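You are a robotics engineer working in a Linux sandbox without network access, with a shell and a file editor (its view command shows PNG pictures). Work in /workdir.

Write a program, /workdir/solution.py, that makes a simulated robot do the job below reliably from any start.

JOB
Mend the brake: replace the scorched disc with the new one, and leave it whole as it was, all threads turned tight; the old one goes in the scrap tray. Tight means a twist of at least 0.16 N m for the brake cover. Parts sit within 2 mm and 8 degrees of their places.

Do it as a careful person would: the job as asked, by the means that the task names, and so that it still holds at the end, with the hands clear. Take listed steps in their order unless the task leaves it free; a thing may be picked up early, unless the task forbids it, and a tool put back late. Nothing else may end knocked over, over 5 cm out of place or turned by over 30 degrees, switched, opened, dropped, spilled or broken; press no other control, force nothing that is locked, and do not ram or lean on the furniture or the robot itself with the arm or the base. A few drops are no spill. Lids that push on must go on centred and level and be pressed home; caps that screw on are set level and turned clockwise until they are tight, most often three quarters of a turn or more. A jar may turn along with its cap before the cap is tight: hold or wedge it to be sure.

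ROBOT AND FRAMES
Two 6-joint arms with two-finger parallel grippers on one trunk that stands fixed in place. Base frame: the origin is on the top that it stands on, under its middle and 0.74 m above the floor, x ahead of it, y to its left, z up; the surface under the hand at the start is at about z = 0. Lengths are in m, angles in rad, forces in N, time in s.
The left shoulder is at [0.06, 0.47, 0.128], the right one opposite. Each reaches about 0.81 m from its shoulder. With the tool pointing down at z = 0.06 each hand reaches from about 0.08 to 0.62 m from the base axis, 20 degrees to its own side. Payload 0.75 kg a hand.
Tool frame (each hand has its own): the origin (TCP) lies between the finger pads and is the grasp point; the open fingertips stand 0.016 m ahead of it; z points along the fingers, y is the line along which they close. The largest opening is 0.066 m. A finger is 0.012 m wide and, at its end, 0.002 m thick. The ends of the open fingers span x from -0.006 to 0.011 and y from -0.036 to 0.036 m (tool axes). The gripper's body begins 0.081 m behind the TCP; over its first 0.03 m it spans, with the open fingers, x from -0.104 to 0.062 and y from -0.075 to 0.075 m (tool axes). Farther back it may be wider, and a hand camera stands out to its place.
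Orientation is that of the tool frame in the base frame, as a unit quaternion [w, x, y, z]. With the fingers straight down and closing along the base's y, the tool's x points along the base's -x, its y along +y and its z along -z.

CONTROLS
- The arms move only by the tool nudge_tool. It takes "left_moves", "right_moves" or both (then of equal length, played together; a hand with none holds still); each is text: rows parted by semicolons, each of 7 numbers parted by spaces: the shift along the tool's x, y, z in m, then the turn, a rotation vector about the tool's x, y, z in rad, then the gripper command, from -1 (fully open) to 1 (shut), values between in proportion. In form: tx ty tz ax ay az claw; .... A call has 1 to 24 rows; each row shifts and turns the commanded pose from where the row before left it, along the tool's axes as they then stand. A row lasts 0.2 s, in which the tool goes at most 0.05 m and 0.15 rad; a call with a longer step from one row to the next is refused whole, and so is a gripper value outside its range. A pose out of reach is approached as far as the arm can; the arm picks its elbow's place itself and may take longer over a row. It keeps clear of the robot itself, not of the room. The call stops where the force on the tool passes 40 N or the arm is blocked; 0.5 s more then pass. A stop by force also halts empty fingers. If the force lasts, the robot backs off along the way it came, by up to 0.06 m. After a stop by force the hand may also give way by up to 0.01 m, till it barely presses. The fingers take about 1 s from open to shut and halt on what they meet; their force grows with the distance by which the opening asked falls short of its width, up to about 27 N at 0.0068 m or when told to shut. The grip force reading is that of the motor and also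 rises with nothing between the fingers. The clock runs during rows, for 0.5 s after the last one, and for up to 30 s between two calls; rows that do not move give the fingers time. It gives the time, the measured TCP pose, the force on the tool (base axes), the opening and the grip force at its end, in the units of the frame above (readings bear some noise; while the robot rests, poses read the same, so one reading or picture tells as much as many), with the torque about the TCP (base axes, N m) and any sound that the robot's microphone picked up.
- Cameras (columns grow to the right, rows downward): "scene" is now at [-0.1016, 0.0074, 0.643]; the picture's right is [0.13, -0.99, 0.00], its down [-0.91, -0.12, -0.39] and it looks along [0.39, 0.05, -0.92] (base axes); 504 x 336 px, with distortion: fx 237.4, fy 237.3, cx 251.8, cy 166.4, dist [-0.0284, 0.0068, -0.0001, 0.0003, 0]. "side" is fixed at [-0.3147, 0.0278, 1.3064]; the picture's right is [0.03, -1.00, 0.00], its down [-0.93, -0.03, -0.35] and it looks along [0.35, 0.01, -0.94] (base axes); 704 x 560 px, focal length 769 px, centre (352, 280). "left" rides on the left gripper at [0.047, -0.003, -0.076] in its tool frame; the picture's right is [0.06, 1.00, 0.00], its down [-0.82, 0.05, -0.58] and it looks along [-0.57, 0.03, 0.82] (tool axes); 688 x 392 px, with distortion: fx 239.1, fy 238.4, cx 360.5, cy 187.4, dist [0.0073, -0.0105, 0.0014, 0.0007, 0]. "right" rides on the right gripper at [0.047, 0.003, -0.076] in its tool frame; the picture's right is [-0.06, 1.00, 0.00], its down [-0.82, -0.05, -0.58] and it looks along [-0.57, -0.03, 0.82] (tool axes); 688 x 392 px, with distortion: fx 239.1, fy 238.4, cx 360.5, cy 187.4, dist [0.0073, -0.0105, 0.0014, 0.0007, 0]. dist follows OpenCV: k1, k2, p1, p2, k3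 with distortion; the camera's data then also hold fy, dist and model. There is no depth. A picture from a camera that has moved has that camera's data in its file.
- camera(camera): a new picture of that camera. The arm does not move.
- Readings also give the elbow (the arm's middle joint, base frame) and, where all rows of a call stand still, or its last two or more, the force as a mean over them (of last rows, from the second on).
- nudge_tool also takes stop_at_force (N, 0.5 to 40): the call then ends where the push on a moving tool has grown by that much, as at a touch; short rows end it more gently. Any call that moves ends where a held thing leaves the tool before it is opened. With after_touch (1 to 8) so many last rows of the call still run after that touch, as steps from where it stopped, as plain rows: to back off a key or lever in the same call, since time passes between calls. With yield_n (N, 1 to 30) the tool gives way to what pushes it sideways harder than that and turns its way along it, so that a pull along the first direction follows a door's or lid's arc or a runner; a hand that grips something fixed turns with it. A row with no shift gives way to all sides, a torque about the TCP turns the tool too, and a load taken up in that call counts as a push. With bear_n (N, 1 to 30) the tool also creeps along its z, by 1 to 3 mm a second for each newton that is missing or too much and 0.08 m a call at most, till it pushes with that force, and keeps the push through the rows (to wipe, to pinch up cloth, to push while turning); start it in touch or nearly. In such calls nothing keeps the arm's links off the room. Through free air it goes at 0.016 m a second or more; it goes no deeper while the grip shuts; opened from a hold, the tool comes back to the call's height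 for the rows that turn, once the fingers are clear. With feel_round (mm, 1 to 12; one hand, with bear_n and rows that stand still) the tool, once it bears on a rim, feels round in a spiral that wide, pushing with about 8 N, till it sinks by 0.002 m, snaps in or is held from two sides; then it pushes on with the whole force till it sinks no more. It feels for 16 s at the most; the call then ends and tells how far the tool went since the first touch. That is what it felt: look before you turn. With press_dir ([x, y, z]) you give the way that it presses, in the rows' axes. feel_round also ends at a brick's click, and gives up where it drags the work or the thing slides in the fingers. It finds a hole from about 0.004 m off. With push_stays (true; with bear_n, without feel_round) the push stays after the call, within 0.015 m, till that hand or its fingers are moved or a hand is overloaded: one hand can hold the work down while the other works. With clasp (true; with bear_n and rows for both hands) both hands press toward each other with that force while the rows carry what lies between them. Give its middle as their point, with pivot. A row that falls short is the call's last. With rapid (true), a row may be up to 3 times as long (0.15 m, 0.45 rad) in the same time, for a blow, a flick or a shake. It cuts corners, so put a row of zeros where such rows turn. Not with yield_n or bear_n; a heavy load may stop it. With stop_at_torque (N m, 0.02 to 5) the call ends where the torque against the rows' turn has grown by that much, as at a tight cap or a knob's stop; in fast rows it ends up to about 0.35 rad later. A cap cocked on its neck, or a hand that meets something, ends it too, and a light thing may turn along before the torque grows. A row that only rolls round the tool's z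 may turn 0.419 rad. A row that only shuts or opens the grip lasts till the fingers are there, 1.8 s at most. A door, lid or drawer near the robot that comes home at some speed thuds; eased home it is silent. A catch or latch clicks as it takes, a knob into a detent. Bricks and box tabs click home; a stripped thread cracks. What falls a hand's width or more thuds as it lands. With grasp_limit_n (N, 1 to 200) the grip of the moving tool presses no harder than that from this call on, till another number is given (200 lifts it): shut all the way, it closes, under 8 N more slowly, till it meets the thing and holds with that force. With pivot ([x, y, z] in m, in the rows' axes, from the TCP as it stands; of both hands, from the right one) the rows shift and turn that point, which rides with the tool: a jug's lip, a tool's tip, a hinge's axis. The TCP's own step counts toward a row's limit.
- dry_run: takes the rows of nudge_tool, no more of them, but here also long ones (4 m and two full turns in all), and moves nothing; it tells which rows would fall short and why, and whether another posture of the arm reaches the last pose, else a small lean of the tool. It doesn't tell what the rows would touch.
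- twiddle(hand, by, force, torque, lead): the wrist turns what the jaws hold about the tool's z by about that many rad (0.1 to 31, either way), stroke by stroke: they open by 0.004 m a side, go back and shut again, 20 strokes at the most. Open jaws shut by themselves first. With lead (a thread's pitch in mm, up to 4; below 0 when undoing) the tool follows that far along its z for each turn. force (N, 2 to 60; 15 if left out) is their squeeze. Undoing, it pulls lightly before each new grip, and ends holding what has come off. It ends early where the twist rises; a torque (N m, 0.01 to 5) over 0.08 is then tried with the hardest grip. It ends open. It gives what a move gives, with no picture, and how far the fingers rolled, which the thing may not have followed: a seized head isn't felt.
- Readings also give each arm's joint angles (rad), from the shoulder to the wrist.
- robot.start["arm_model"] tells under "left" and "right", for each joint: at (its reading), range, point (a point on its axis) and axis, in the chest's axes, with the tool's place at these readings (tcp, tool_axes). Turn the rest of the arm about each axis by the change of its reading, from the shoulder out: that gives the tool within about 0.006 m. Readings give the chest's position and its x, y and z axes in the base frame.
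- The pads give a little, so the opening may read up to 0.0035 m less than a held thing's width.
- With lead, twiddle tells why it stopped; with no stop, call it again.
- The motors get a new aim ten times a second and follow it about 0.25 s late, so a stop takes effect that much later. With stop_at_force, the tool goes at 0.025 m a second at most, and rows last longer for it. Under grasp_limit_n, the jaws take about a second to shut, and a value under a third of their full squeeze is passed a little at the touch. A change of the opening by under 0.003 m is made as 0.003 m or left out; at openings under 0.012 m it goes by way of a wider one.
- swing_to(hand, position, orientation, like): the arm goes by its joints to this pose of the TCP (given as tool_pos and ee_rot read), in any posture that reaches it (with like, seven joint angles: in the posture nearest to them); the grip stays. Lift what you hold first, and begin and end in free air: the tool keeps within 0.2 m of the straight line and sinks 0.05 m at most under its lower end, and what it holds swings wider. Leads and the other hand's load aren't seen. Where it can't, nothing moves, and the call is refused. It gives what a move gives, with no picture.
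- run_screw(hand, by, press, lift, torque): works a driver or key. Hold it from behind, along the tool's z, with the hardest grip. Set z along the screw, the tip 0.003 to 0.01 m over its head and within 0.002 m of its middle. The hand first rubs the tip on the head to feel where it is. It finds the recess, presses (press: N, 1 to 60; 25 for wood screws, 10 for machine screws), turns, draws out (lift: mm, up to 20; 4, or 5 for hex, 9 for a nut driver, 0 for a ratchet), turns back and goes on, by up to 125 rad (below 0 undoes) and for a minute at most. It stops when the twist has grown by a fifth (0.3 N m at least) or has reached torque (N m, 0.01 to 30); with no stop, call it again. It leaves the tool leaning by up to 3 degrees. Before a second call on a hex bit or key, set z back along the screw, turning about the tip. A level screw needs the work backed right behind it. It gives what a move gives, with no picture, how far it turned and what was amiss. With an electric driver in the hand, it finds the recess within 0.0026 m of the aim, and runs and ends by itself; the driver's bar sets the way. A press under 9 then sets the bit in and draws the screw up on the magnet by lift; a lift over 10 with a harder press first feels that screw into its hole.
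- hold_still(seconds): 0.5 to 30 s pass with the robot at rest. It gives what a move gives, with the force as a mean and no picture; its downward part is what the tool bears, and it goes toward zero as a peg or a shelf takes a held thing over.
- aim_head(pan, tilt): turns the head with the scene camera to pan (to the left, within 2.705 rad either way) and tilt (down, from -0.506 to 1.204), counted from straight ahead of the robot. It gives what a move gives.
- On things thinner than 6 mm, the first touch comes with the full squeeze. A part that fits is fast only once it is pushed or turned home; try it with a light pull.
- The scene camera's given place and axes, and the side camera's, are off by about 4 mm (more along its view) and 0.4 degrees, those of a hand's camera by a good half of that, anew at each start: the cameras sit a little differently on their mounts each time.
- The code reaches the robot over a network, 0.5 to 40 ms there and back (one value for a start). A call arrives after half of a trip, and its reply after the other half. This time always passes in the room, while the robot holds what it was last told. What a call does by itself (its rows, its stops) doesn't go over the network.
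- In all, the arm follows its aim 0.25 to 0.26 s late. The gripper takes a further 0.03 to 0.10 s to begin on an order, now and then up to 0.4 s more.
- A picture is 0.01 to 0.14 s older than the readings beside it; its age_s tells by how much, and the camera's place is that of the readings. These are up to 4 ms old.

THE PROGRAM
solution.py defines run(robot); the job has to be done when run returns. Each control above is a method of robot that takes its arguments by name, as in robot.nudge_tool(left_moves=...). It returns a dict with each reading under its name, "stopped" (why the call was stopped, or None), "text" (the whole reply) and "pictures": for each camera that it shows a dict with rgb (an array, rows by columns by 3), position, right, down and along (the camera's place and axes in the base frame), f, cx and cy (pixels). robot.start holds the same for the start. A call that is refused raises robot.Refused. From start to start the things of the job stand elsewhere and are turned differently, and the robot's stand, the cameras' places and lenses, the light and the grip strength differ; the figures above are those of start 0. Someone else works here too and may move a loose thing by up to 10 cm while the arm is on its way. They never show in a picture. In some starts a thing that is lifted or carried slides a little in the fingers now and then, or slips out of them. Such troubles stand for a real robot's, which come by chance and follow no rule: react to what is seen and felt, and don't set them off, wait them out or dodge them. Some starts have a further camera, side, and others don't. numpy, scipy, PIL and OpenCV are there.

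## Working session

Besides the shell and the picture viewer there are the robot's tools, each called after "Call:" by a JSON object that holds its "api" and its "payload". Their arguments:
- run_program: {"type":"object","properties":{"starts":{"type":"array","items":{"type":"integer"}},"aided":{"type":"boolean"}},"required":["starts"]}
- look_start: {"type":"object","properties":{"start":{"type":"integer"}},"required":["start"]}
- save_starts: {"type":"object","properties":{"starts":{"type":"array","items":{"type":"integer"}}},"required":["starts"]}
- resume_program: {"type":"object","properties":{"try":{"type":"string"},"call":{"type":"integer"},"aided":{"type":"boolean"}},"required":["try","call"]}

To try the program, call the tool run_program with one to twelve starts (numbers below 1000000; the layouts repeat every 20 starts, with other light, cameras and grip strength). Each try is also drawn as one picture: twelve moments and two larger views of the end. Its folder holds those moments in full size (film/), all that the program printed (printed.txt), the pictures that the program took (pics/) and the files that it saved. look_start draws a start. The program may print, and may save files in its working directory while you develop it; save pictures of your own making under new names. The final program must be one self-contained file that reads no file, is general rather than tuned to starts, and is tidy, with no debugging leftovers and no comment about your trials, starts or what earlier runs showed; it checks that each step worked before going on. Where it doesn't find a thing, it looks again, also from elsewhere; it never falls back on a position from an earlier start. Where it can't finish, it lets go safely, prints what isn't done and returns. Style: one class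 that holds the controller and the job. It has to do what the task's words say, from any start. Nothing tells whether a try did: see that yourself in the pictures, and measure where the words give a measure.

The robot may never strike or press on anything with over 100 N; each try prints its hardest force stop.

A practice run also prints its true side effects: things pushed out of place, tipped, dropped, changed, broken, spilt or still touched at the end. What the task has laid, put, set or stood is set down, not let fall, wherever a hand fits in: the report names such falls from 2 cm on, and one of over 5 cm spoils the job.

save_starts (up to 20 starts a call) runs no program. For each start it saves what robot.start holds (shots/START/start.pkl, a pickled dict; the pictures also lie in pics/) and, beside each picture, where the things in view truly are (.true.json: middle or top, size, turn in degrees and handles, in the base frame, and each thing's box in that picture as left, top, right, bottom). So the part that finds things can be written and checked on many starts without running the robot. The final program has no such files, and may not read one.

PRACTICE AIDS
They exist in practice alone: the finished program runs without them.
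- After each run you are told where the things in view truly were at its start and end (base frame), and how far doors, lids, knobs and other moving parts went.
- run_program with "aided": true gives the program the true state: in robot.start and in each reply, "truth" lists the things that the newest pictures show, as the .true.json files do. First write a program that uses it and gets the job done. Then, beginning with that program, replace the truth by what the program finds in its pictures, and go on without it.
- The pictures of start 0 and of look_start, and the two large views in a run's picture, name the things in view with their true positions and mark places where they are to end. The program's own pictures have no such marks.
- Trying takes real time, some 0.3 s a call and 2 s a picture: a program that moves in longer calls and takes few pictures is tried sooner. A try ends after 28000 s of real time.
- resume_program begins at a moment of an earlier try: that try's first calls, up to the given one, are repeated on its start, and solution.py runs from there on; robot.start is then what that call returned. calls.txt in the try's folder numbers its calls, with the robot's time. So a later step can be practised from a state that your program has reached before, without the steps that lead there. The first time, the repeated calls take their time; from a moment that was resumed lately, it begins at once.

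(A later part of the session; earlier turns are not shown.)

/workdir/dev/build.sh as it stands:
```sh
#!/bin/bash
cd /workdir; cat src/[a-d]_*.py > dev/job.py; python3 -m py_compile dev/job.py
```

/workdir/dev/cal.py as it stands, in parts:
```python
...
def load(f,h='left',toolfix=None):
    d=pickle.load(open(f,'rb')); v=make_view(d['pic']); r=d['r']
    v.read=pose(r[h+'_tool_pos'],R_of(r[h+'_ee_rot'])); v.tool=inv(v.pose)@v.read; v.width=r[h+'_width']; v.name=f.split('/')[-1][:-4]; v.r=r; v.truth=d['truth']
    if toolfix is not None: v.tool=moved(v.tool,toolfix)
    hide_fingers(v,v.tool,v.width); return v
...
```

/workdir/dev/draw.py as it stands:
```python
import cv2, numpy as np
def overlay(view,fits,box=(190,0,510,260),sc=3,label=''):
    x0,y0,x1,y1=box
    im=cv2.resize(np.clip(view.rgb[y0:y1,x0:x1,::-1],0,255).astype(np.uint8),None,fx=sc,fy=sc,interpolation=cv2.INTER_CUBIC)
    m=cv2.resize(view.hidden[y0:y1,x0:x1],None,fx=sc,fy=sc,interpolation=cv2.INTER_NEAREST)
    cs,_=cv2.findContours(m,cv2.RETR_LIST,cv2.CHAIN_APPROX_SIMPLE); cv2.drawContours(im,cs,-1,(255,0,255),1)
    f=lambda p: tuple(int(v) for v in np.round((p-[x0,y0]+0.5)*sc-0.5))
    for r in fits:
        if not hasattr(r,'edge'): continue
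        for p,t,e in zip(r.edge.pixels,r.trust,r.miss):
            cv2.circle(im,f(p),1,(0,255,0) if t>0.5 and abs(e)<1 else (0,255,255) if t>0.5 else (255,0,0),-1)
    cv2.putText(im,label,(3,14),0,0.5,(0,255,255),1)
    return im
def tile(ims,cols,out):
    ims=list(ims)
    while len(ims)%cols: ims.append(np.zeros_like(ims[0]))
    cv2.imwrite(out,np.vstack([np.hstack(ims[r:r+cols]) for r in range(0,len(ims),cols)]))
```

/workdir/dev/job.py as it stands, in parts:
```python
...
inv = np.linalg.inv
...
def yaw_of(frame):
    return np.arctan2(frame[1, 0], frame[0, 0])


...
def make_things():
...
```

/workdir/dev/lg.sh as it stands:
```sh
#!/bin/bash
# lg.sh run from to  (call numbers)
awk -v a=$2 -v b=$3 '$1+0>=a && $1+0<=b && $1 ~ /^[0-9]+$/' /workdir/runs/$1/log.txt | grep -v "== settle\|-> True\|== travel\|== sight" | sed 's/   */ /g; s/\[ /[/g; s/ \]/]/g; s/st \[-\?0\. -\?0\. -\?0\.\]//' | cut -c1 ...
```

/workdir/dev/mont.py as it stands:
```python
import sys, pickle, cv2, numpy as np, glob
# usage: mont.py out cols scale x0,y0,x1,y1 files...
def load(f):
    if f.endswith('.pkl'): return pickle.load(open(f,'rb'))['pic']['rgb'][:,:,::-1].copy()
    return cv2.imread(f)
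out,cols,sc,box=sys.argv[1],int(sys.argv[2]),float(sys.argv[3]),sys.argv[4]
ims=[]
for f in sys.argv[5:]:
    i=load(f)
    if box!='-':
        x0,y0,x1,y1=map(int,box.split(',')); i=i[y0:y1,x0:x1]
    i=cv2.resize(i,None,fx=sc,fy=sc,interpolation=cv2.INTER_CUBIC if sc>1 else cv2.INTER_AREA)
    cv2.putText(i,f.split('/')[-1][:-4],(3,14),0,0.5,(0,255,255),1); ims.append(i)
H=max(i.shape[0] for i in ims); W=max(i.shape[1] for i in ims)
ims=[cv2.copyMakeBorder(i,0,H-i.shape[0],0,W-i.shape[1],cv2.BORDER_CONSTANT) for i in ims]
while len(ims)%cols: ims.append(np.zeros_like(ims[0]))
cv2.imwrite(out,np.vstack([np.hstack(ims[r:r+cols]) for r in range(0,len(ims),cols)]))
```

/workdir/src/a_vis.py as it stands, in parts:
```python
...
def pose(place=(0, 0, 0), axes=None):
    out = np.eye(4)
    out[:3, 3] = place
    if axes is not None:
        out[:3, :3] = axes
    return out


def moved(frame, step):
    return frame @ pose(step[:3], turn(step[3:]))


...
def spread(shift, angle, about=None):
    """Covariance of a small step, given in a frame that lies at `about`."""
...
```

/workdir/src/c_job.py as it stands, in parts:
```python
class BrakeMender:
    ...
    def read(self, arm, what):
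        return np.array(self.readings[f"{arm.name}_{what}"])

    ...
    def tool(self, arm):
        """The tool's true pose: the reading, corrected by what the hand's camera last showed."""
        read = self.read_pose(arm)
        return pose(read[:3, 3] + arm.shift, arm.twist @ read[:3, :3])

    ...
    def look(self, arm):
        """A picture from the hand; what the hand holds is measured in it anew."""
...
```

View /workdir/v/a.png

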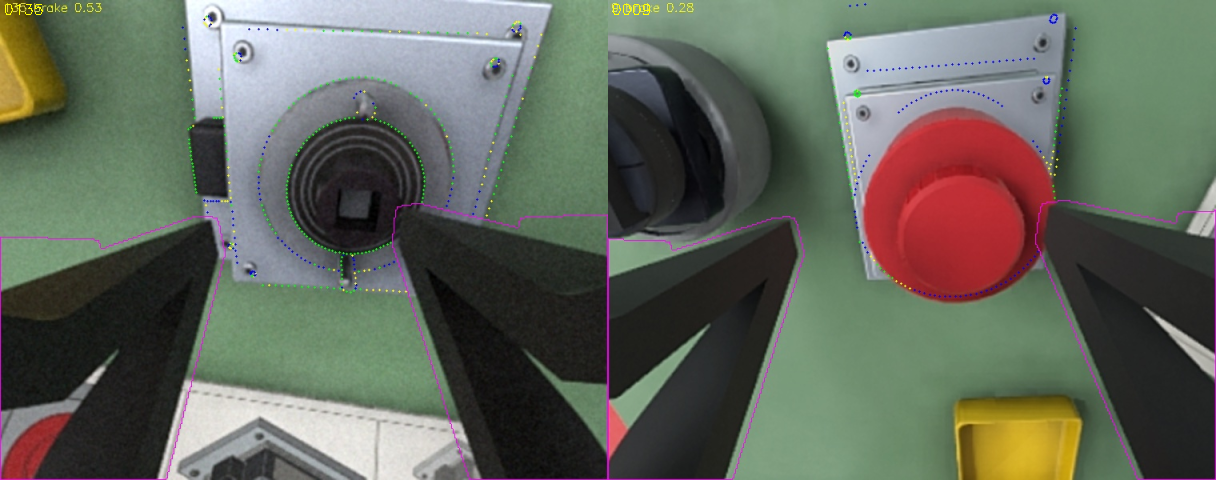

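```bash
cd /workdir; cat > dev/off.py <<'E'
"""offline replay of a saved picture"""
import sys,pickle,glob,time
sys.path.insert(0,'/workdir/dev')
from job import *
from draw import overlay,tile
np.set_printoptions(precision=1,suppress=True,linewidth=200,sign=' ')
class Fake:
    def __init__(s,pic): s.pic=pic
    def camera(s,camera): return {'pictures':{camera:s.pic}}
class Off(BrakeMender):
    def __init__(s,path):
        d=pickle.load(open(path,'rb')); s.d=d; s.robot=Fake(d['pic']); s.readings=d['r']; s.truth=d['truth']
        for k,v in d['state'].items(): setattr(s,k,v)
        for a,b in zip(s.things,make_things()):
            for k,v in vars(b).items():
                if k not in('pose','site'): setattr(a,k,v)
        s.brake, s.tray, s.leaflet, s.cover, s.magnet, s.old_disc, s.new_disc = s.things
        p=np.array(d['pic']['position']); s.arm=min(s.arms,key=lambda a:np.linalg.norm(np.array(d['r'][a.name+'_tool_pos'])-p))
        s.fits=[]
    def fit(s,view,item,*a,**k):
        f=super().fit(view,item,*a,**k); s.fits.append((item.name,f)); s.view=view; return f
    def rel(s,P):
        B=inv(s.brake.pose)@P
        return '%s tilt%s yaw %.1f'%(B[:3,3]*1000,np.degrees(B[:2,2])*np.sign(B[2,2]),np.degrees(yaw_of(B)))
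    def draw(s,label='',box=(170,0,550,300),sc=2):
        best={}
        for n,f in s.fits:
            if n not in best or f.score>best[n].score: best[n]=f
        return overlay(s.view,list(best.values()),box=box,sc=sc,label=label+' '+' '.join('%s %.2f'%(n,f.score) for n,f in best.items()))
E
grep -h -B0 -A1 "fit brake s45" runs/01[45]_*/log.txt | sed 's/   */ /g' | cut -c1-150 | grep -v "^--"; grep -c "fit brake" runs/01[45]_*/log.txt; grep -h "fit brake s6" runs/01[45]_*/log.txt | awk '{print $5}' | sort | uniq -c | tr '\n' ';'
```

```text
 10 fit brake s45 0.96 n216 [ -4.9 -17. 1.5] tilt[-0.5 2.9] yaw 1.2 
 10 err [ 6.4 8.8 -1. ] [ 2.9 0.5 -1.2] tool [ 6.8 7.6 157.9] tilt[ 0.4 -3.8] yaw 124.2
 141 fit brake s45 0.92 n351 [-1.9 3.8 0.8] tilt[ 0.6 -1. ] yaw 1.0 
 141 err [ 0.7 -1.7 -0.7] [-1. -0.6 -1. ] tool [ 1.7 -1.2 122.2] tilt[-0.4 1.5] yaw -0.9
 10 fit brake s45 0.94 n238 [ 3.5 5.2 0.2] tilt[ 0.5 -1.3] yaw -3.2 
 10 err [-4.5 -1.7 -0. ] [-1.3 -0.5 3.2] tool [ -2. -5.2 162.2] tilt[-0.6 1.2] yaw 131.4
 129 fit brake s45 0.86 n307 [-3.1 0.9 1.6] tilt[ 1.1 -1.4] yaw -2.4 
 129 err [ 0.8 2.1 -1.6] [-1.4 -1.1 2.4] tool [ 1.2 1.8 118.5] tilt[-1.3 1.7] yaw 2.5
 9 fit brake s45 0.89 n161 [-4.6 -4.6 0.6] tilt[ 3.7 -0.4] yaw -1.1 
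 9 err [-5.4 5.5 -0.6] [-0.3 -3.7 1.1] tool [ -5.5 2.3 153.7] tilt[-4. 1.3] yaw -85.6
 187 fit brake s45 0.57 n89 [ 9.4 -12.5 -1.1] tilt[-1.7 2.9] yaw 4.0 
 187 err [-2.4 3.6 3.8] [ 5.3 3.5 -3.9] tool [ -5.9 7.6 118.4] tilt[ 1.7 -3.5] yaw -19.2 load [-7.2 9.6 94. ] tilt[ 1.8 -4.8] yaw 175.5 grip [ 0.7 0.3
 190 fit brake s45 0.85 n167 [-1.2 -1.5 1.3] tilt[ 1. -3.5] yaw 0.1 
 190 err [-3.3 12. 2.1] [ 1.9 2.3 -4. ] tool [ -0.4 8.8 111.6] tilt[-1.2 5. ] yaw -14.4 load [-0.4 7.2 87.3] tilt[-0.7 3.6] yaw 179.5 grip [ 0.7 0.3 2
 10 fit brake s45 0.95 n230 [ 3.5 8.7 1. ] tilt[ 1.5 -0.7] yaw 0.7 
 10 err [-7.7 -6.6 -1.1] [-0.7 -1.5 -0.7] tool [-11.4 -10.7 162.4] tilt[-1.7 0.8] yaw 126.2
 10 fit brake s45 0.96 n187 [ 6.8 -5.9 -3. ] tilt[-2.8 1. ] yaw 3.7 
 10 err [ 1.5 2.9 3.2] [ 1.1 2.8 -3.7] tool [ 1.3 0.7 165.2] tilt[ 3. -1.3] yaw 112.1
 10 fit brake s45 0.88 n216 [ 9. 2.3 -0.6] tilt[-0.7 -1.2] yaw -1.9 
 10 err [-6.8 0.8 0.8] [-1.2 0.7 1.9] tool [ -7.3 -2.7 163.7] tilt[ 0.8 1. ] yaw 130.5
 10 fit brake s45 0.94 n245 [-0.1 -1.5 -0.3] tilt[ 0.1 0.4] yaw -2.9 
 10 err [-0. 0.4 0.3] [ 0.4 -0. 2.9] tool [ 0.3 -0.5 158.9] tilt[-0.2 -0.7] yaw 126.5
 135 fit brake s45 0.53 n249 [-1.5 19.2 3.3] tilt[-0.8 -2.7] yaw -4.3 
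 135 !! the brake isn't seen where it was
 9 fit brake s45 0.98 n188 [ 5. 5.2 -2.4] tilt[-2.3 -0.8] yaw 0.2 
 9 err [ 1.4 -3.1 2.7] [-0.8 2.3 -0.2] tool [ -1.8 -1.7 158.2] tilt[ 2.2 1.1] yaw -95.0
 177 fit brake s45 0.88 n174 [ 2.7 8.5 0.3] tilt[ 0.1 -0.7] yaw 0.0 
 177 err [-8.6 -6.9 -1.4] [-0.8 -4. 0.1] tool [ -1.1 -8.9 119.7] tilt[-0.2 0.2] yaw -0.7 load [ 0.3 -8.7 97.1] tilt[-0.6 -0.5] yaw 90.3 grip [-1.3 0.2
 9 fit brake s45 0.28 n51 [ 23.1 -11.4 0.5] tilt[-4.2 0.9] yaw 1.6 
 9 !! the brake isn't seen where it was
 10 fit brake s45 0.83 n207 [ 6.2 7.7 -3.6] tilt[-1.8 -2.3] yaw -1.1 
 10 err [-1. -1.2 3.9] [-2.3 1.8 1.1] tool [ -0.5 -2.4 163.1] tilt[ 1.5 1.6] yaw 117.0
 10 fit brake s45 0.92 n207 [ 4.2 -10.5 0.3] tilt[-1.6 0.7] yaw -0.2 
 10 err [ 0.4 8.5 -0.2] [ 0.7 1.6 0.2] tool [ 0.9 5.1 159.8] tilt[ 1.6 -1.1] yaw 125.8
 139 fit brake s45 0.90 n350 [-9.9 4.1 1.1] tilt[ 2. -2.3] yaw 1.8 
 139 err [ 5.6 0.5 -0.7] [-2.3 -2. -1.8] tool [ 5.8 -0.2 122.6] tilt[-2.1 2.8] yaw -1.5
 10 fit brake s45 0.92 n199 [ 17.5 12.5 0.7] tilt[-2.3 -2.7] yaw -7.0 
 10 err [-10.3 -6.2 0.3] [-2.8 2.1 6.9] tool [-10.7 -6.5 162.3] tilt[ 1.9 2.3] yaw 123.3
 133 fit brake s45 0.90 n336 [-5.8 4.2 2.6] tilt[ 1.9 -1.2] yaw 0.4 
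 133 err [ 1.9 -1.6 -2.4] [-1.2 -1.9 -0.3] tool [ 2.8 -0.5 119.5] tilt[-2.3 1.6] yaw -0.1
 10 fit brake s45 0.93 n265 [-8.8 -7.4 -1.1] tilt[-0.1 2.2] yaw -0.0 
 10 err [ 9. 1.2 1.2] [ 2.2 0.1 0. ] tool [ 7.6 0.1 164.7] tilt[-0. -2.4] yaw 128.0
 137 fit brake s45 0.91 n358 [-0.2 3.1 -3.5] tilt[-1.8 1. ] yaw -0.8 
 137 err [ 4. -5.1 3.5] [ 0.9 1.8 0.9] tool [ 3.3 -3.8 121.8] tilt[ 2. -0.7] yaw 1.1
runs/014_start0/log.txt:36
runs/015_start1/log.txt:32
runs/015_start10/log.txt:42
runs/015_start11/log.txt:10
runs/015_start12/log.txt:10
runs/015_start2/log.txt:10
runs/015_start3/log.txt:11
runs/015_start4/log.txt:36
runs/015_start5/log.txt:1
runs/015_start6/log.txt:10
runs/015_start7/log.txt:12
runs/015_start8/log.txt:36
runs/015_start9/log.txt:37
      1 0.58;      1 0.74;      2 0.75;      1 0.76;      1 0.77;      1 0.78;      5 0.79;      4 0.80;      3 0.81;      3 0.82;      6 0.83;      4 0.84;     11 0.85;     13 0.86;      7 0.87;     13 0.88;     23 0.89;     16 0.90;     16 0.91;     26 0.92;     35 0.93;     15 0.94;     13 0.95;     18 0.96;     12 0.97;      8 0.98;      3 0.99;
```

```bash
cd /workdir; dev/lg.sh 015_start1 196 262 190
```

```text
 196 fit brake s6 0.88 n404 [0.2 0.1 -0.1] tilt[0.2 -0.1] yaw -0.0 
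 196 err [-4.2 -1.6 -0.2] [-1.7 -0.3 3.3] tool [0.5 -0.7 107.3] tilt[-0.2 -0.] yaw 33.4
 196 fit new disc s9 0.91 n175 [0.1 0.1 61.3] tilt[-0. -0.1] yaw -0.1 T(255 20 72 y0.0 t0)
 196 == take left magnet t=225
 196 == pick_up left magnet t=225
 197 > l 1 [0.4 -0.7 108.2] tilt[-0.2 -0.] yaw 33.4 F [-0.5 0.2 -2.5] Mz 0.00 w 65.8 st [-0.2 -0.3 3.2] 
 198 > l 6 [23.5 131.3 166.3] tilt[0. 0.2] yaw 16.8 F [3.8 -5.6 0.8] Mz 0.11 w 65.8 st [-0.4 0. 2.5] 
 199 > l 7 [42.9 261.1 88.5] tilt[0.3 0.3] yaw -0.4 F [3.8 -3.5 0.1] Mz 0.03 w 65.8 st [-1.5 1.3 2.1] 
 200 fit magnet s24 0.92 n243 [46.7 257.8 -0.6] tilt[0. 0.3] yaw -0.1 T(304 279 14 y-90.0 t0)
 200 fit magnet s0 0.92 n243 [46.7 257.8 -0.6] tilt[0. 0.4] yaw -0.1 T(304 279 14 y-90.0 t0)
 200 err [-4.3 -2.2 0.4] [-1.4 -0.4 3.3] tool [42.8 260.5 89.1] tilt[0.3 -0.1] yaw -0.4
 201 > l 4 [43.1 260.8 53.3] tilt[0.2 -0.1] yaw -0.5 F [1.5 -0.6 2.1] Mz -0.02 w 65.8  
 202 > l 2 [43. 260.9 51.9] tilt[0.5 -0.3] yaw -0.2 F [-4. 2.9 -0.2] Mz -0.06 w 65.8  
 203 > l 2 [46.8 257.3 54.7] tilt[0.4 -0.1] yaw -0.0 F [-3. 2.3 0.] Mz -0.09 w 65.8  
 204 fit magnet s24 0.95 n248 [46.8 257.4 0.2] tilt[-0.1 0.2] yaw -0.6 T(304 279 14 y-90.0 t0)
 204 fit magnet s0 0.96 n249 [46.8 257.4 0.2] tilt[-0.1 0.2] yaw -0.6 T(304 279 14 y-90.0 t0)
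 204 err [-4.2 -2.4 0.2] [-1.1 -0.3 3.3] tool [46.8 257.1 54.5] tilt[0.5 -0.3] yaw -0.0
 204 == close_on left magnet t=233
 205 > l 4 [46.8 257.3 25.6] tilt[0.1 -0.1] yaw -0.2 F [1.2 -0.9 2.8] Mz -0.08 w 65.8  
 206 > l 1 [46.5 258.1 24.5] tilt[0. -0.] yaw 0.1 F [1.2 -1.5 4.3] Mz 0.04 w 43.5  
 207 > l 5 [47.9 257.2 51.5] tilt[-0.1 -0.] yaw 0.1 F [-0.4 0. -5.9] Mz -0.08 w 43.5  T(305 279 41 y-90.0 t0) 
 208 fit magnet s0 1.00 n198 [48.6 257.4 26.9] tilt[-0.7 -0.] yaw -0.4 T(305 279 41 y-90.0 t0)
 208 == put_on left t=238
 209 > l 9 [2.7 61.7 146.2] tilt[-0.1 -1.2] yaw 0.5 F [-2.5 7.3 -5.5] Mz -0.09 w 42.6 st [0.1 -0.3 -0.] T(260 82 133 y-98.0 t2) 
 210 > l 4 [0.4 -0.4 121.] tilt[0. -1.] yaw 0.3 F [-3.2 9.2 -4.3] Mz -0.08 w 42.6 st [-2.9 -1.7 -0.1] T(257 20 108 y-99.0 t1) 
 211 fit magnet s0 0.68 n171 [2.3 0.5 93.8] tilt[-0.8 -1.] yaw -0.2 T(257 20 108 y-99.0 t1)
 211 fit magnet s20 0.70 n174 [2.4 0.5 93.6] tilt[-0.9 -1.] yaw -0.3 T(257 20 108 y-99.0 t1)
 211 fit brake s6 0.93 n179 [0.2 -0.4 -0.1] tilt[-0.2 0.2] yaw 0.0 
 211 err [-4. -1.6 -0.1] [-1.5 -0.1 3.3] tool [0.7 -0.4 121.1] tilt[0.3 -1.2] yaw 0.3 load [2.5 0.6 93.7] tilt[-0.6 -1.2] yaw -0.3 grip [-2. 0.4 27.4] [0.9 -0.]
 211 == line_up left t=242
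 212 > l 2 [-1.2 -2.1 115.9] tilt[1.2 -0.4] yaw 0.9 F [2.2 -5. -1.4] Mz -0.08 w 42.6  T(255 18 102 y-98.0 t2) 
 213 > l 2 [-2.2 0.4 111.2] tilt[1.3 -0.6] yaw 0.9 F [3.5 -8.5 -2.5] Mz 0.04 w 42.6  T(254 21 98 y-98.0 t2) 
 214 > l 2 [-2.4 0.6 116.1] tilt[1.2 -0.2] yaw 0.6 F [0.1 -0.4 -5.7] Mz 0.08 w 42.6  T(254 21 103 y-98.0 t1) 
 215 > l 2 [-1. 0.2 117.7] tilt[0.7 -0.] yaw 0.5 F [0.2 0.3 -6.1] Mz 0.02 w 42.6  T(256 21 104 y-98.0 t1) 
 216 fit magnet s0 0.69 n175 [0.6 0.6 90.3] tilt[-0.1 -0.1] yaw -0.2 T(256 21 104 y-98.0 t1)
 216 fit magnet s20 0.73 n177 [0.6 0.6 90.3] tilt[0. -0.] yaw 2.4 T(256 21 104 y-98.0 t1)
 216 fit brake s6 0.92 n180 [0. -0.1 -0.] tilt[-0.1 0.1] yaw -0.1 
 216 err [-3.8 -1.7 -0.] [-1.5 -0. 3.4] tool [-0.9 0.2 117.8] tilt[0.8 -0.1] yaw 0.6 load [0.7 0.6 90.3] tilt[0.1 -0.1] yaw 2.6 grip [-1.9 0.3 27.4] [0.6 0.]
 217 > l 2 [-1.4 -0.7 119.] tilt[0.5 0.3] yaw -1.8 F [4.6 -8.3 -2.1] Mz 0.02 w 42.6  T(255 19 106 y-101.0 t1) 
 218 fit magnet s0 0.75 n179 [0.4 -0.6 91.5] tilt[-0.2 0.3] yaw 0.3 T(255 19 106 y-101.0 t1)
 218 fit magnet s20 0.74 n179 [0.4 -0.6 91.5] tilt[-0.4 0.3] yaw 0.3 T(255 19 106 y-101.0 t1)
 218 fit brake s6 0.92 n171 [0.2 0.5 -0.] tilt[-0.1 -0.1] yaw 0.1 
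 218 err [-3.8 -1.9 -0.] [-1.6 0.1 3.3] tool [-1.4 -1. 119.] tilt[0.6 0.4] yaw -1.9 load [0.3 -0.9 91.5] tilt[-0.1 0.4] yaw 0.2 grip [-2. 0.3 27.4] [0.7 -0.]
 218 == line_up left t=247
 219 > l 3 [-1.8 -0.8 115.7] tilt[0.7 0.5] yaw -2.1 F [1.4 -1.8 0.2] Mz 0.07 w 42.6  T(255 20 102 y-101.0 t1) 
 220 > l 2 [-1.5 -1.1 113.1] tilt[0.5 -0.1] yaw -2.4 F [-3.6 8. -3.6] Mz 0.02 w 42.6  T(255 19 100 y-101.0 t1) 
 221 > l 2 [-1.9 -0.6 113.] tilt[0.7 -0.3] yaw -2.5 F [2.2 -7.6 -2.] Mz 0.01 w 42.6  T(254 20 100 y-101.0 t1) 
 222 fit magnet s0 0.74 n177 [-0.2 -0.2 85.5] tilt[0.1 -0.2] yaw -0.2 T(254 20 100 y-101.0 t1)
 222 fit magnet s20 0.74 n178 [-0.3 -0.2 85.5] tilt[0.1 -0.1] yaw -0.1 T(254 20 100 y-101.0 t1)
 222 fit brake s6 0.91 n162 [0.3 0.1 0.1] tilt[-0. 0.] yaw -0.0 
 222 err [-4. -2.1 -0.1] [-1.6 0.1 3.3] tool [-2.1 -0.7 112.9] tilt[0.8 -0.3] yaw -2.4 load [-0.5 -0.3 85.4] tilt[0.2 -0.1] yaw -0.1 grip [-2. 0.3 27.5] [0.6 0.1]
 222 == lower left t=250
 223 > l 2 [-2.6 -0.5 108.9] tilt[0.8 -0.2] yaw -2.4 F [3.7 -9.5 -2.9] Mz 0.05 w 42.6  T(254 20 95 y-101.0 t1) 
 224 > l 2 [-2.6 -0.5 108.4] tilt[0.6 0.1] yaw -2.6 F [0.6 -3.1 8.4] Mz 0.07 w 42.6  T(254 20 95 y-102.0 t0) 
 225 > l 2 [-2.2 -0.9 108.] tilt[0.6 0.2] yaw -2.6 F [-0.7 -2.3 10.3] Mz 0.00 w 42.6 st [0.9 0.2 -2.5] T(255 20 95 y-102.0 t0) 
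 226 fit magnet s0 0.75 n179 [-0.3 -0.7 80.7] tilt[-0.3 0.1] yaw -0.5 T(255 20 95 y-102.0 t0)
 226 fit brake s6 0.91 n163 [-0.3 -0.2 -0.] tilt[0. -0.] yaw 0.1 
 226 err [-3.8 -1.7 -0.1] [-1.6 0.1 3.2] tool [-2. -0.6 108.] tilt[0.6 0.2] yaw -2.6 load [-0.1 -0.4 80.7] tilt[-0.3 0.2] yaw -0.6 grip [-2.2 0.4 27.3] [0.9 -0.1]
 227 > l 2 [-2.2 -0.6 108.1] tilt[0.6 0.4] yaw -2.7 F [1.1 -1.3 -2.7] Mz 0.05 w 42.6  T(255 20 95 y-102.0 t0) 
 228 > l 3 [-2.5 0.4 111.2] tilt[0.7 0.2] yaw -2.7 F [0.2 0.4 -5.8] Mz 0.04 w 42.6  T(254 21 98 y-102.0 t0) 
 229 > l 2 [-2.3 -0.5 117.5] tilt[0.5 0.6] yaw -2.6 F [-0.2 -0.5 -5.9] Mz 0.02 w 42.6 st [0.4 -0.9 1.9] T(255 20 104 y-102.0 t0) 
 229 == line_up left t=256
 230 fit magnet s0 0.72 n176 [-0.3 -0.4 90.2] tilt[-0.7 0.4] yaw -0.9 T(255 20 104 y-102.0 t0)
 230 fit magnet s20 0.72 n175 [-0.2 -0.5 90.3] tilt[-0.9 0.5] yaw -1.2 T(255 20 104 y-102.0 t0)
 230 fit brake s6 0.92 n164 [-0.1 0. -0.] tilt[-0. 0.1] yaw 0.0 
 230 err [-3.7 -1.9 -0.] [-1.6 0.1 3.2] tool [-2.1 -0.6 117.6] tilt[0.5 0.5] yaw -2.6 load [-0.1 -0.6 90.3] tilt[-0.9 0.4] yaw -1.2 grip [-2.3 0.4 27.2] [1.4 -0.2]
 231 > l 2 [-1.3 -0.7 120.1] tilt[1.7 0.4] yaw -1.8 F [-3.5 7.6 -4.7] Mz -0.04 w 42.6  T(255 20 107 y-101.0 t1) 
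 232 > l 2 [-0.4 -0.5 117.9] tilt[1.3 0.3] yaw -1.2 F [0.8 -1.9 0.] Mz -0.02 w 42.6  T(256 20 105 y-101.0 t1) 
 233 > l 2 [-2.4 -0.3 117.7] tilt[1.4 -0.] yaw -1.2 F [0.6 -0.3 -1.7] Mz -0.06 w 42.6  T(254 20 104 y-101.0 t1) 
 234 fit magnet s0 0.74 n178 [-0.8 0.1 90.3] tilt[0.1 -0.1] yaw 0.4 T(254 20 104 y-101.0 t1)
 234 fit magnet s20 0.74 n178 [-0.8 0.1 90.3] tilt[0.1 -0.2] yaw 0.5 T(254 20 104 y-101.0 t1)
 234 fit brake s6 0.91 n163 [-0. -0.2 0.2] tilt[0. 0.] yaw -0.2 
 234 err [-3.6 -1.7 -0.2] [-1.5 0.1 3.4] tool [-2.4 -0.2 117.5] tilt[1.4 -0.1] yaw -1.0 load [-0.8 0.2 90.1] tilt[0.1 -0.2] yaw 0.7 grip [-2.3 0.4 27.3] [1.3 -0.2]
 234 == line_up left t=259
 235 > l 2 [-2.4 -0.4 114.4] tilt[1.4 0.1] yaw -1.3 F [0.2 -0.8 0.1] Mz 0.07 w 42.6  T(254 20 101 y-101.0 t1) 
 236 > l 2 [-1.5 -0.2 112.5] tilt[1.3 0.2] yaw -1.9 F [0.9 -2.1 -1.] Mz 0.08 w 42.6  T(255 20 99 y-102.0 t1) 
 237 fit magnet s0 0.73 n177 [0.1 0.1 85.2] tilt[0.1 0.] yaw -0.2 T(255 20 99 y-102.0 t1)
 237 fit magnet s20 0.73 n177 [0.1 0.1 85.2] tilt[0.1 0.1] yaw -0.2 T(255 20 99 y-102.0 t1)
 237 fit brake s6 0.92 n161 [0.3 0.2 0.2] tilt[-0.1 -0.] yaw 0.1 
 237 err [-3.8 -1.8 -0.4] [-1.5 0.1 3.3] tool [-1.7 -0.3 112.3] tilt[1.4 0.2] yaw -2.0 load [-0.1 -0.1 85.] tilt[0.2 0.1] yaw -0.3 grip [-2.2 0.4 27.3] [1.2 -0.1]
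 237 == lower left t=262
 238 > l 2 [-1.8 -0.2 109.8] tilt[1.4 0.3] yaw -1.7 F [1.5 -1.6 0.5] Mz -0.05 w 42.6  T(255 20 97 y-101.0 t1) 
 239 > l 2 [-1.2 0. 108.] tilt[0.9 -0.2] yaw -1.9 F [1.3 0.5 6.3] Mz 0.01 w 42.6  T(256 21 95 y-102.0 t0) 
 240 > l 2 [-1.1 -0.4 108.] tilt[1. 0.1] yaw -1.8 F [0.4 -1.3 9.9] Mz -0.06 w 42.6  T(256 20 95 y-102.0 t0) 
 241 > l 2 [-0.8 -1. 107.5] tilt[0.9 0.3] yaw -1.5 F [0.6 -2. 12.1] Mz -0.05 w 42.3 st [-0.6 0.1 -3.] T(256 19 95 y-102.0 t0) 
 242 fit magnet s0 0.71 n174 [1.2 -0.7 80.5] tilt[-0.5 -0.1] yaw -0.4 T(256 19 95 y-102.0 t0)
 242 fit magnet s20 0.73 n176 [1.2 -0.7 80.5] tilt[-0.6 -0.2] yaw -0.8 T(256 19 95 y-102.0 t0)
 242 fit brake s6 0.92 n167 [0. -0.2 -0.2] tilt[0. 0.] yaw -0.0 
 242 err [-3.8 -1.7 -0.2] [-1.5 0.1 3.3] tool [-0.8 -0.9 107.7] tilt[0.9 0.3] yaw -1.5 load [1.2 -0.5 80.7] tilt[-0.6 -0.3] yaw -0.7 grip [-2.4 0.5 27.] [1.5 -0.6]
 243 > l 2 [-0.7 -0.4 107.7] tilt[0.9 0.3] yaw -1.5 F [-2.9 5.1 -2.8] Mz -0.02 w 42.3  T(256 20 95 y-102.0 t0) 
 244 > l 3 [-0.3 -0.3 109.4] tilt[0.8 0.2] yaw -1.5 F [-0.3 -0.2 -6.5] Mz -0.05 w 42.3  T(257 20 97 y-102.0 t0) 
 245 > l 2 [-1.1 0.1 117.5] tilt[0.8 0.2] yaw -1.5 F [0.9 0.3 -5.9] Mz -0.05 w 42.3 st [-0. 0.1 2.9] T(256 21 105 y-102.0 t0) 
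 245 == line_up left t=269
 246 > l 2 [-3.1 -0.7 117.5] tilt[1.6 0.6] yaw -1.1 F [3.9 -7. -1.5] Mz -0.05 w 42.3  T(253 19 105 y-102.0 t1) 
 247 > l 2 [-1.3 0.7 115.5] tilt[1.7 0.3] yaw -0.7 F [-2.6 4.1 -1.5] Mz -0.04 w 42.3  T(255 21 103 y-102.0 t1) 
 248 > l 3 [-0.1 -2.1 119.1] tilt[1.2 0.9] yaw -0.5 F [1.4 -2.2 -4.2] Mz 0.02 w 42.3  T(257 18 107 y-101.0 t1) 
 249 > l 2 [-1.4 -1.4 117.7] tilt[1.1 1.] yaw -0.6 F [3.9 -10. -1.5] Mz 0.02 w 42.3  T(256 19 105 y-102.0 t1) 
 250 > l 2 [-2.1 -1.3 119.2] tilt[1.5 0.9] yaw -0.9 F [-3. 8. -5.] Mz -0.02 w 42.3  T(255 19 107 y-102.0 t1) 
 251 > l 2 [-2.4 0.8 116.7] tilt[1.7 0.3] yaw -1.1 F [0.4 -2.9 0.7] Mz 0.08 w 42.3  T(254 21 104 y-102.0 t1) 
 252 > l 2 [-1.4 -1.6 119.9] tilt[1.3 0.7] yaw -1.1 F [-3.6 7.1 -3.6] Mz -0.04 w 42.3  T(255 19 107 y-102.0 t1) 
 253 > l 2 [-1. -2.9 119.] tilt[1.2 1.2] yaw -0.9 F [1. -2. -0.9] Mz -0.08 w 42.3  T(256 17 107 y-102.0 t1) 
 254 > l 2 [-2. 0.8 115.2] tilt[1.6 0.3] yaw -0.4 F [0.1 -0.4 -2.4] Mz 0.02 w 42.3  T(255 21 102 y-101.0 t1) 
 255 > l 2 [-1.4 -0.5 117.] tilt[1.5 0.6] yaw -0.8 F [-2.9 6.3 -3.9] Mz 0.06 w 42.3  T(255 20 104 y-102.0 t1) 
 255 -> False
 256 fit magnet s0 0.73 n174 [0.3 -0.3 90.1] tilt[-0.1 0.1] yaw -0.4 T(255 20 104 y-102.0 t1)
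 256 fit magnet s20 0.73 n173 [0.3 -0.4 90.1] tilt[-0.2 0.2] yaw -0.6 T(255 20 104 y-102.0 t1)
 256 fit brake s6 0.91 n163 [-0.2 -0.2 -0.1] tilt[0. 0.1] yaw 0.0 
 256 err [-3.7 -1.7 -0.1] [-1.5 0.1 3.3] tool [-1.3 -0.5 117.1] tilt[1.4 0.6] yaw -0.8 load [0.4 -0.3 90.2] tilt[-0.1 0.] yaw -0.4 grip [-2.4 0.5 26.9] [1.6 -0.6]
 256 == line_up left t=278
 257 > l 2 [-2.5 0.1 110.9] tilt[1.8 0.6] yaw -0.7 F [0.1 -1.4 -1.2] Mz -0.05 w 42.3  T(254 20 98 y-102.0 t1) 
 258 > l 2 [-2.6 0.5 110.8] tilt[1.8 0.5] yaw -0.1 F [-2.3 3.5 -3.7] Mz -0.03 w 42.3  T(254 21 98 y-101.0 t1) 
 259 > l 2 [-0.8 -0.1 113.9] tilt[1.3 0.3] yaw -0.2 F [-2.8 5.8 -5.3] Mz 0.03 w 42.3  T(256 20 101 y-101.0 t1) 
 260 > l 2 [-0.9 -0.1 113.3] tilt[1.2 0.5] yaw -0.2 F [3.9 -9.6 -1.5] Mz -0.01 w 42.3  T(256 20 101 y-101.0 t0) 
 261 > l 2 [-2.9 -0.8 112.9] tilt[1.8 0.7] yaw -0.1 F [-1.2 0.3 -0.2] Mz 0.03 w 42.3  T(254 20 100 y-101.0 t1) 
 262 > l 2 [-1.4 -2.6 117.1] tilt[1.7 1.] yaw -0.6 F [-3.7 5.8 -3.6] Mz 0.06 w 42.3  T(255 18 104 y-102.0 t1) 
```

```bash
cd /workdir; python3 dev/mont.py v/a.png 2 0.85 - runs/015_start1/o/0208.jpg runs/015_start1/o/0222.jpg
```

```text
(no output)
```

View /workdir/v/a.png

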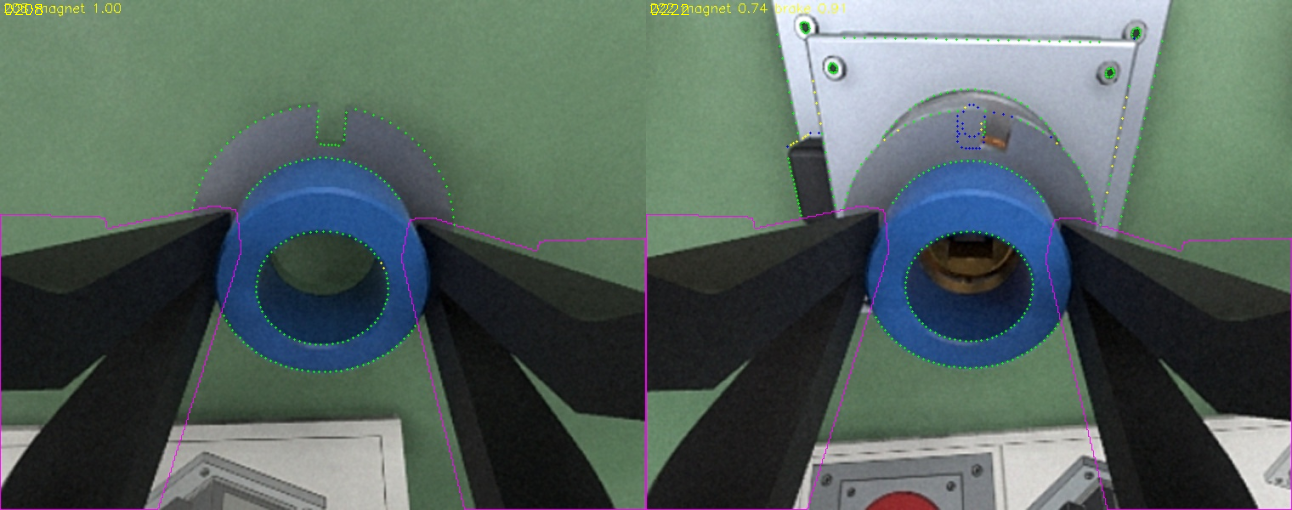

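```bash
cd /workdir; cat > dev/st_lower.py <<'E'
import re,sys,glob
for f in sorted(sum([glob.glob('/workdir/runs/%s*/log.txt'%a) for a in sys.argv[1:]],[])):
    L=open(f).read().split('\n'); ctx=''
    i=0
    while i<len(L):
        l=L[i]
        m=re.search(r'== (park|scrap|put_on|take \w+ \w+)',l)
        if m: ctx=(ctx.split('|')[0]+'|'+m.group(1)) if not m.group(1).startswith('take') else m.group(1)[5:]
        if '== lower' in l:
            out=[]; j=i-1
            while ' > ' not in L[j]: j-=1
            P=lambda s:(float(re.search(r'\[([^\]]*)\]',s).group(1).split()[2]),float(re.search(r'F \[([^\]]*)\]',s).group(1).split()[2]))
            z0=P(L[j])[0]; i+=1
            while i<len(L) and ' > ' in L[i]:
                z,F=P(L[i]); out.append('%.1f:%.0f'%(z0-z,F)); z0=z; i+=1
            print(f.split('/')[-2][4:],ctx,'z=%.0f'%z0,' '.join(out))
        i+=1
E
python3 dev/st_lower.py 014 015; for s in 7 11 2; do cat runs/015_start$s/printed.txt | tail -3; ls runs/015_start$s; done
```

```text
start0 left cover|park z=66 5.2:-1 5.1:1 3.1:9 0.9:18 0.2:29
start0 left magnet|park z=21 3.1:-0 4.5:-1 3.4:4 1.2:12 0.6:15 2.8:18 0.2:23 0.1:27
start0 right scorched|scrap z=27 4.3:1 3.4:1 3.5:2 1.5:6 0.2:13 1.3:19
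start0 left new|put_on z=84 4.4:1 3.5:2 4.5:2 3.6:2 2.1:12 0.0:13 0.1:17
start0 left magnet|put_on z=92 3.2:-0 4.7:-2 4.6:-0 4.3:0 3.9:3 0.3:10 0.1:15
start0 left cover|put_on z=129 4.0:1 6.6:-2 6.8:5 0.1:11 0.0:16
start1 left cover|park z=66 3.0:1 3.8:1 3.9:2 3.4:12 0.1:18 0.2:25
start1 left magnet|park z=25 3.6:-4 4.6:-0 4.6:1 0.9:12 0.3:17
start1 right scorched|scrap z=24 5.0:1 3.7:2 2.0:8 0.3:15 0.6:19
start1 left new|put_on z=81 3.5:1 5.1:2 5.3:2 1.9:10 0.1:9 0.0:15
start1 left magnet|put_on z=108 4.1:-3 0.5:8 0.4:10
start1 left magnet|put_on z=108 2.7:0 1.8:6 0.0:10 0.5:12
start1 left magnet|put_on z=108 1.3:0 3.9:6 0.0:9 0.0:4
start1 left magnet|put_on z=107 4.5:5 0.0:3 0.0:9
start10 right cover|park z=67 3.6:2 3.1:1 3.1:1 0.8:18 0.7:24
start10 right magnet|park z=26 5.3:0 4.0:2 0.7:10 0.4:17
start10 right scorched|scrap z=24 3.8:2 4.2:2 3.3:5 0.7:15 0.1:22
start10 left new|put_on z=85 2.5:-2 2.4:5 2.4:1 4.3:2 2.5:1 2.0:6 0.1:11 0.0:16
start10 right magnet|put_on z=92 3.5:-0 5.0:-2 4.4:-1 4.1:0 3.4:0 0.3:7 0.1:11
start10 right cover|put_on z=125 2.6:-0 3.9:2 4.4:1 3.1:1 2.5:6 0.0:10 0.1:15
start11 left cover|park z=64 5.0:1 4.0:1 1.5:7 0.1:11
start12 left cover|park z=70 3.7:3 3.2:1 2.9:7 0.8:13 0.1:23
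start12 left magnet|park z=24 3.9:-1 4.1:1 1.8:19 2.3:21 3.4:21 0.1:2
start2 left cover|park z=72 3.6:1 3.3:2 4.5:2 1.5:15 0.4:22
start2 left magnet|park z=23 3.5:-1 5.0:-0 4.3:-0 2.0:10 1.3:19 2.0:20 0.8:32 -0.1:5
start3 left cover|park z=66 3.6:3 4.3:2 3.6:5 0.3:12 0.3:22
start3 left magnet|park z=25 4.3:-1 4.6:0 1.4:4 0.2:13 0.4:21
start4 right cover|park z=68 4.5:2 3.2:1 2.9:7 0.1:16 0.3:22
start4 right magnet|park z=25 4.4:-1 3.6:-0 3.2:4 1.9:15 0.2:22 0.1:34
start4 right scorched|scrap z=25 4.5:1 4.1:1 2.5:6 0.2:15 0.8:18
start4 left new|put_on z=83 4.7:2 3.1:0 2.9:2 3.5:2 2.6:5 0.3:11 0.0:13
start4 right magnet|put_on z=90 3.9:1 0.4:4 5.4:2 7.5:0 3.9:10 0.4:10 0.0:14
start4 right cover|put_on z=126 4.1:2 4.9:1 6.2:1 2.3:10 0.1:12 0.0:15
start6 left cover|park z=69 4.9:-1 5.1:1 2.0:9 0.4:19 0.1:28
start6 left magnet|park z=25 3.2:-2 3.7:-0 3.1:5 0.5:19 3.1:21 0.1:38 -0.1:0
start7 left cover|park z=66 3.6:1 5.9:1 2.5:14 0.3:23 0.2:33
start7 left magnet|park z=27 3.7:-2 4.3:-0 2.7:-1 1.2:13 0.3:16
start7 right scorched|scrap z=27 3.5:2 4.5:1 5.5:1 0.5:15 -0.2:20
start8 left cover|park z=70 3.2:-0 5.1:1 1.7:12 0.5:13 0.6:22
start8 left magnet|park z=23 2.8:-1 5.3:-0 3.1:4 2.2:14 1.3:21 0.1:37
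start8 right scorched|scrap z=23 3.1:3 3.9:2 3.2:1 3.0:7 1.0:18 1.5:27 0.1:32
start8 left new|put_on z=84 3.6:2 3.7:2 3.5:2 4.2:2 2.2:7 0.1:12 0.1:15
start8 left magnet|put_on z=93 3.6:-0 4.2:-0 4.1:1 4.4:0 4.2:-1 0.5:9 0.2:12
start8 left cover|put_on z=127 3.9:2 2.8:1 4.4:2 3.6:1 1.8:9 0.1:13
start9 left cover|park z=70 5.2:0 4.8:1 1.0:10 0.3:17
start9 left magnet|park z=23 3.0:-0 3.5:-2 4.2:2 1.9:12 1.5:20 0.0:28
start9 right scorched|scrap z=27 3.1:1 4.8:1 1.9:3 0.8:12 0.0:12
start9 left new|put_on z=85 1.6:-1 2.5:4 4.7:2 4.5:1 2.7:3 0.2:7 0.1:14
start9 left magnet|put_on z=93 6.7:-0 5.8:-0 5.5:0 3.4:2 0.2:11 0.4:10
start9 left cover|put_on z=126 4.3:1 4.9:1 4.4:1 3.5:8 0.0:12 0.1:14
RuntimeError: the new disc left the fingers

calls 181 real 148
calls.txt
film
film.png
log.txt
o
pics
printed.txt
solution.py
state_104_take.pkl
state_120_park.pkl
state_134_take.pkl
state_149_scrap.pkl
state_166_take.pkl
state_6_take.pkl
state_90_park.pkl
RuntimeError: the magnet left the fingers

calls 108 real 105
calls.txt
film
film.png
log.txt
o
pics
printed.txt
solution.py
state_6_take.pkl
state_84_park.pkl
state_97_take.pkl
RuntimeError: the left arm was stopped: stopped in row 2 (left hand): the force on the tool passed its limit at 41 N (the readings are from after the stop); the commanded pose is now the measured one

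calls 133 real 131
calls.txt
film
film.png
log.txt
o
pics
printed.txt
solution.py
state_104_take.pkl
state_119_park.pkl
state_6_take.pkl
state_90_park.pkl
```

```bash
cd /workdir; cat > dev/t_wide.py <<'E'
from off import *
import re
rng=np.random.default_rng(0)
def firsts():
    out=[]
    for f in sorted(glob.glob('/workdir/runs/01[45]_*/log.txt')):
        for l in open(f):
            if 'fit brake s45' in l: out.append(f[:-7]+'o/%04d.pkl'%int(l.split()[0]))
    return out
ims=[]
for p in ['/workdir/runs/015_start3/o/0135.pkl','/workdir/runs/015_start5/o/0009.pkl','/workdir/runs/015_start10/o/0187.pkl']:
    s=Off(p); arm=s.arm; view=s.look(arm); s.fits=[]
    wrist = inv(s.brake.pose) @ s.tool(arm) @ pose([0, 0, -0.1]); cov=spread(0.008,0.06,wrist)
    t=time.time()
    for k in range(12):
        fr=moved(s.brake.pose,np.r_[0,0,(0,0.008,-0.008)[k%3],0,0,(0,0.08,-0.08,0.16)[k//3]])
        f=s.fit(view,s.brake,fr,cov,45); print(k,'%.2f'%f.score,s.rel(f.pose))
    print((time.time()-t)/12); ims.append(s.draw())
tile(ims,2,'/workdir/v/a.png')
E
dev/build.sh; cd dev; python3 t_wide.py
```

```text
0 0.53 [-1.5 19.2  3.3] tilt[-0.8 -2.7] yaw -4.3
1 0.48 [-2.3 19.2  3.6] tilt[-0.2 -2.7] yaw -3.7
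2 0.22 [ 0.2 19.2 -2. ] tilt[-0.  -3.9] yaw -0.8
3 0.28 [-0.2 18.4  0.3] tilt[-0.7 -2.4] yaw 4.1
4 0.42 [-2.2 19.1  3.6] tilt[-0.2 -2.7] yaw 4.4
5 0.30 [ 1.1 18.5 -2.5] tilt[-0.9 -2.9] yaw 5.9
6 0.90 [-0.5 18.9  2.9] tilt[-1.7 -2.6] yaw -6.6
7 0.90 [-0.5 18.9  2.9] tilt[-1.7 -2.6] yaw -6.6
8 0.43 [ 1.3 17.7 -1. ] tilt[-1.6 -2.6] yaw -6.3
9 0.24 [-1.1 18.1  0.6] tilt[-0.4 -2.2] yaw 8.9
10 0.38 [-2.9 18.7  3.7] tilt[ 0.4 -2.3] yaw 7.0
11 0.36 [-1.8 19.8  3.2] tilt[-0.5 -3.3] yaw 6.6
0.23716914653778076
0 0.28 [ 23.1 -11.4   0.5] tilt[-4.2  0.9] yaw 1.6
1 0.46 [ 24.5 -22.3   5.4] tilt[-3.8  3.6] yaw 2.8
2 0.98 [ 23.1 -22.5  -3.1] tilt[-2.8  4.5] yaw 3.0
3 0.35 [ 22.1 -10.5  -2.7] tilt[-4.2  0.9] yaw 4.1
4 0.27 [ 18.4 -10.4   8.6] tilt[-3.   1.4] yaw 4.0
5 0.37 [ 22.6 -12.3  -4.4] tilt[-4.8  2.4] yaw 3.6
6 0.54 [ 22.7 -21.5  -3. ] tilt[-2.6  3.9] yaw 1.0
7 0.22 [21.5 -5.8 12.4] tilt[-3.6  0.9] yaw -4.0
8 0.98 [ 23.1 -22.5  -3.1] tilt[-2.8  4.5] yaw 2.9
9 0.25 [ 23.3 -14.    3.3] tilt[-4.4  1.7] yaw 8.8
10 0.26 [19.9 -6.2 12.5] tilt[-3.4  1.1] yaw 10.6
11 0.98 [ 23.1 -22.5  -3.1] tilt[-2.9  4.5] yaw 3.0
0.1876061956087748
0 0.57 [  9.4 -12.5  -1.1] tilt[-1.7  2.9] yaw 4.0
1 0.28 [ 9.5 -6.2 13.2] tilt[-2.2  1.6] yaw 2.6
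2 0.55 [  9.4 -12.6  -1.1] tilt[-1.9  2.7] yaw 3.9
3 0.58 [  9.4 -12.5  -1.1] tilt[-1.8  2.8] yaw 4.0
4 0.32 [ 9.5 -5.4 13.5] tilt[-1.9  1.8] yaw 3.7
5 0.58 [  9.4 -12.5  -1.2] tilt[-1.7  2.9] yaw 4.1
6 0.21 [  5.2 -14.8   2.5] tilt[-0.4  2.5] yaw -4.0
7 0.18 [  5.1 -10.8  10.4] tilt[-0.8  2.2] yaw -4.0
8 0.14 [ 10.2 -16.1  -0.7] tilt[-1.4  2.4] yaw -4.1
9 0.48 [  9.9 -14.2   5.9] tilt[-1.8  2. ] yaw 4.1
10 0.48 [ 10.  -15.3  11.4] tilt[-2.2  2.8] yaw 4.1
11 0.55 [  9.6 -12.9  -0.8] tilt[-1.2  1.2] yaw 4.2
0.2124002774556478
```

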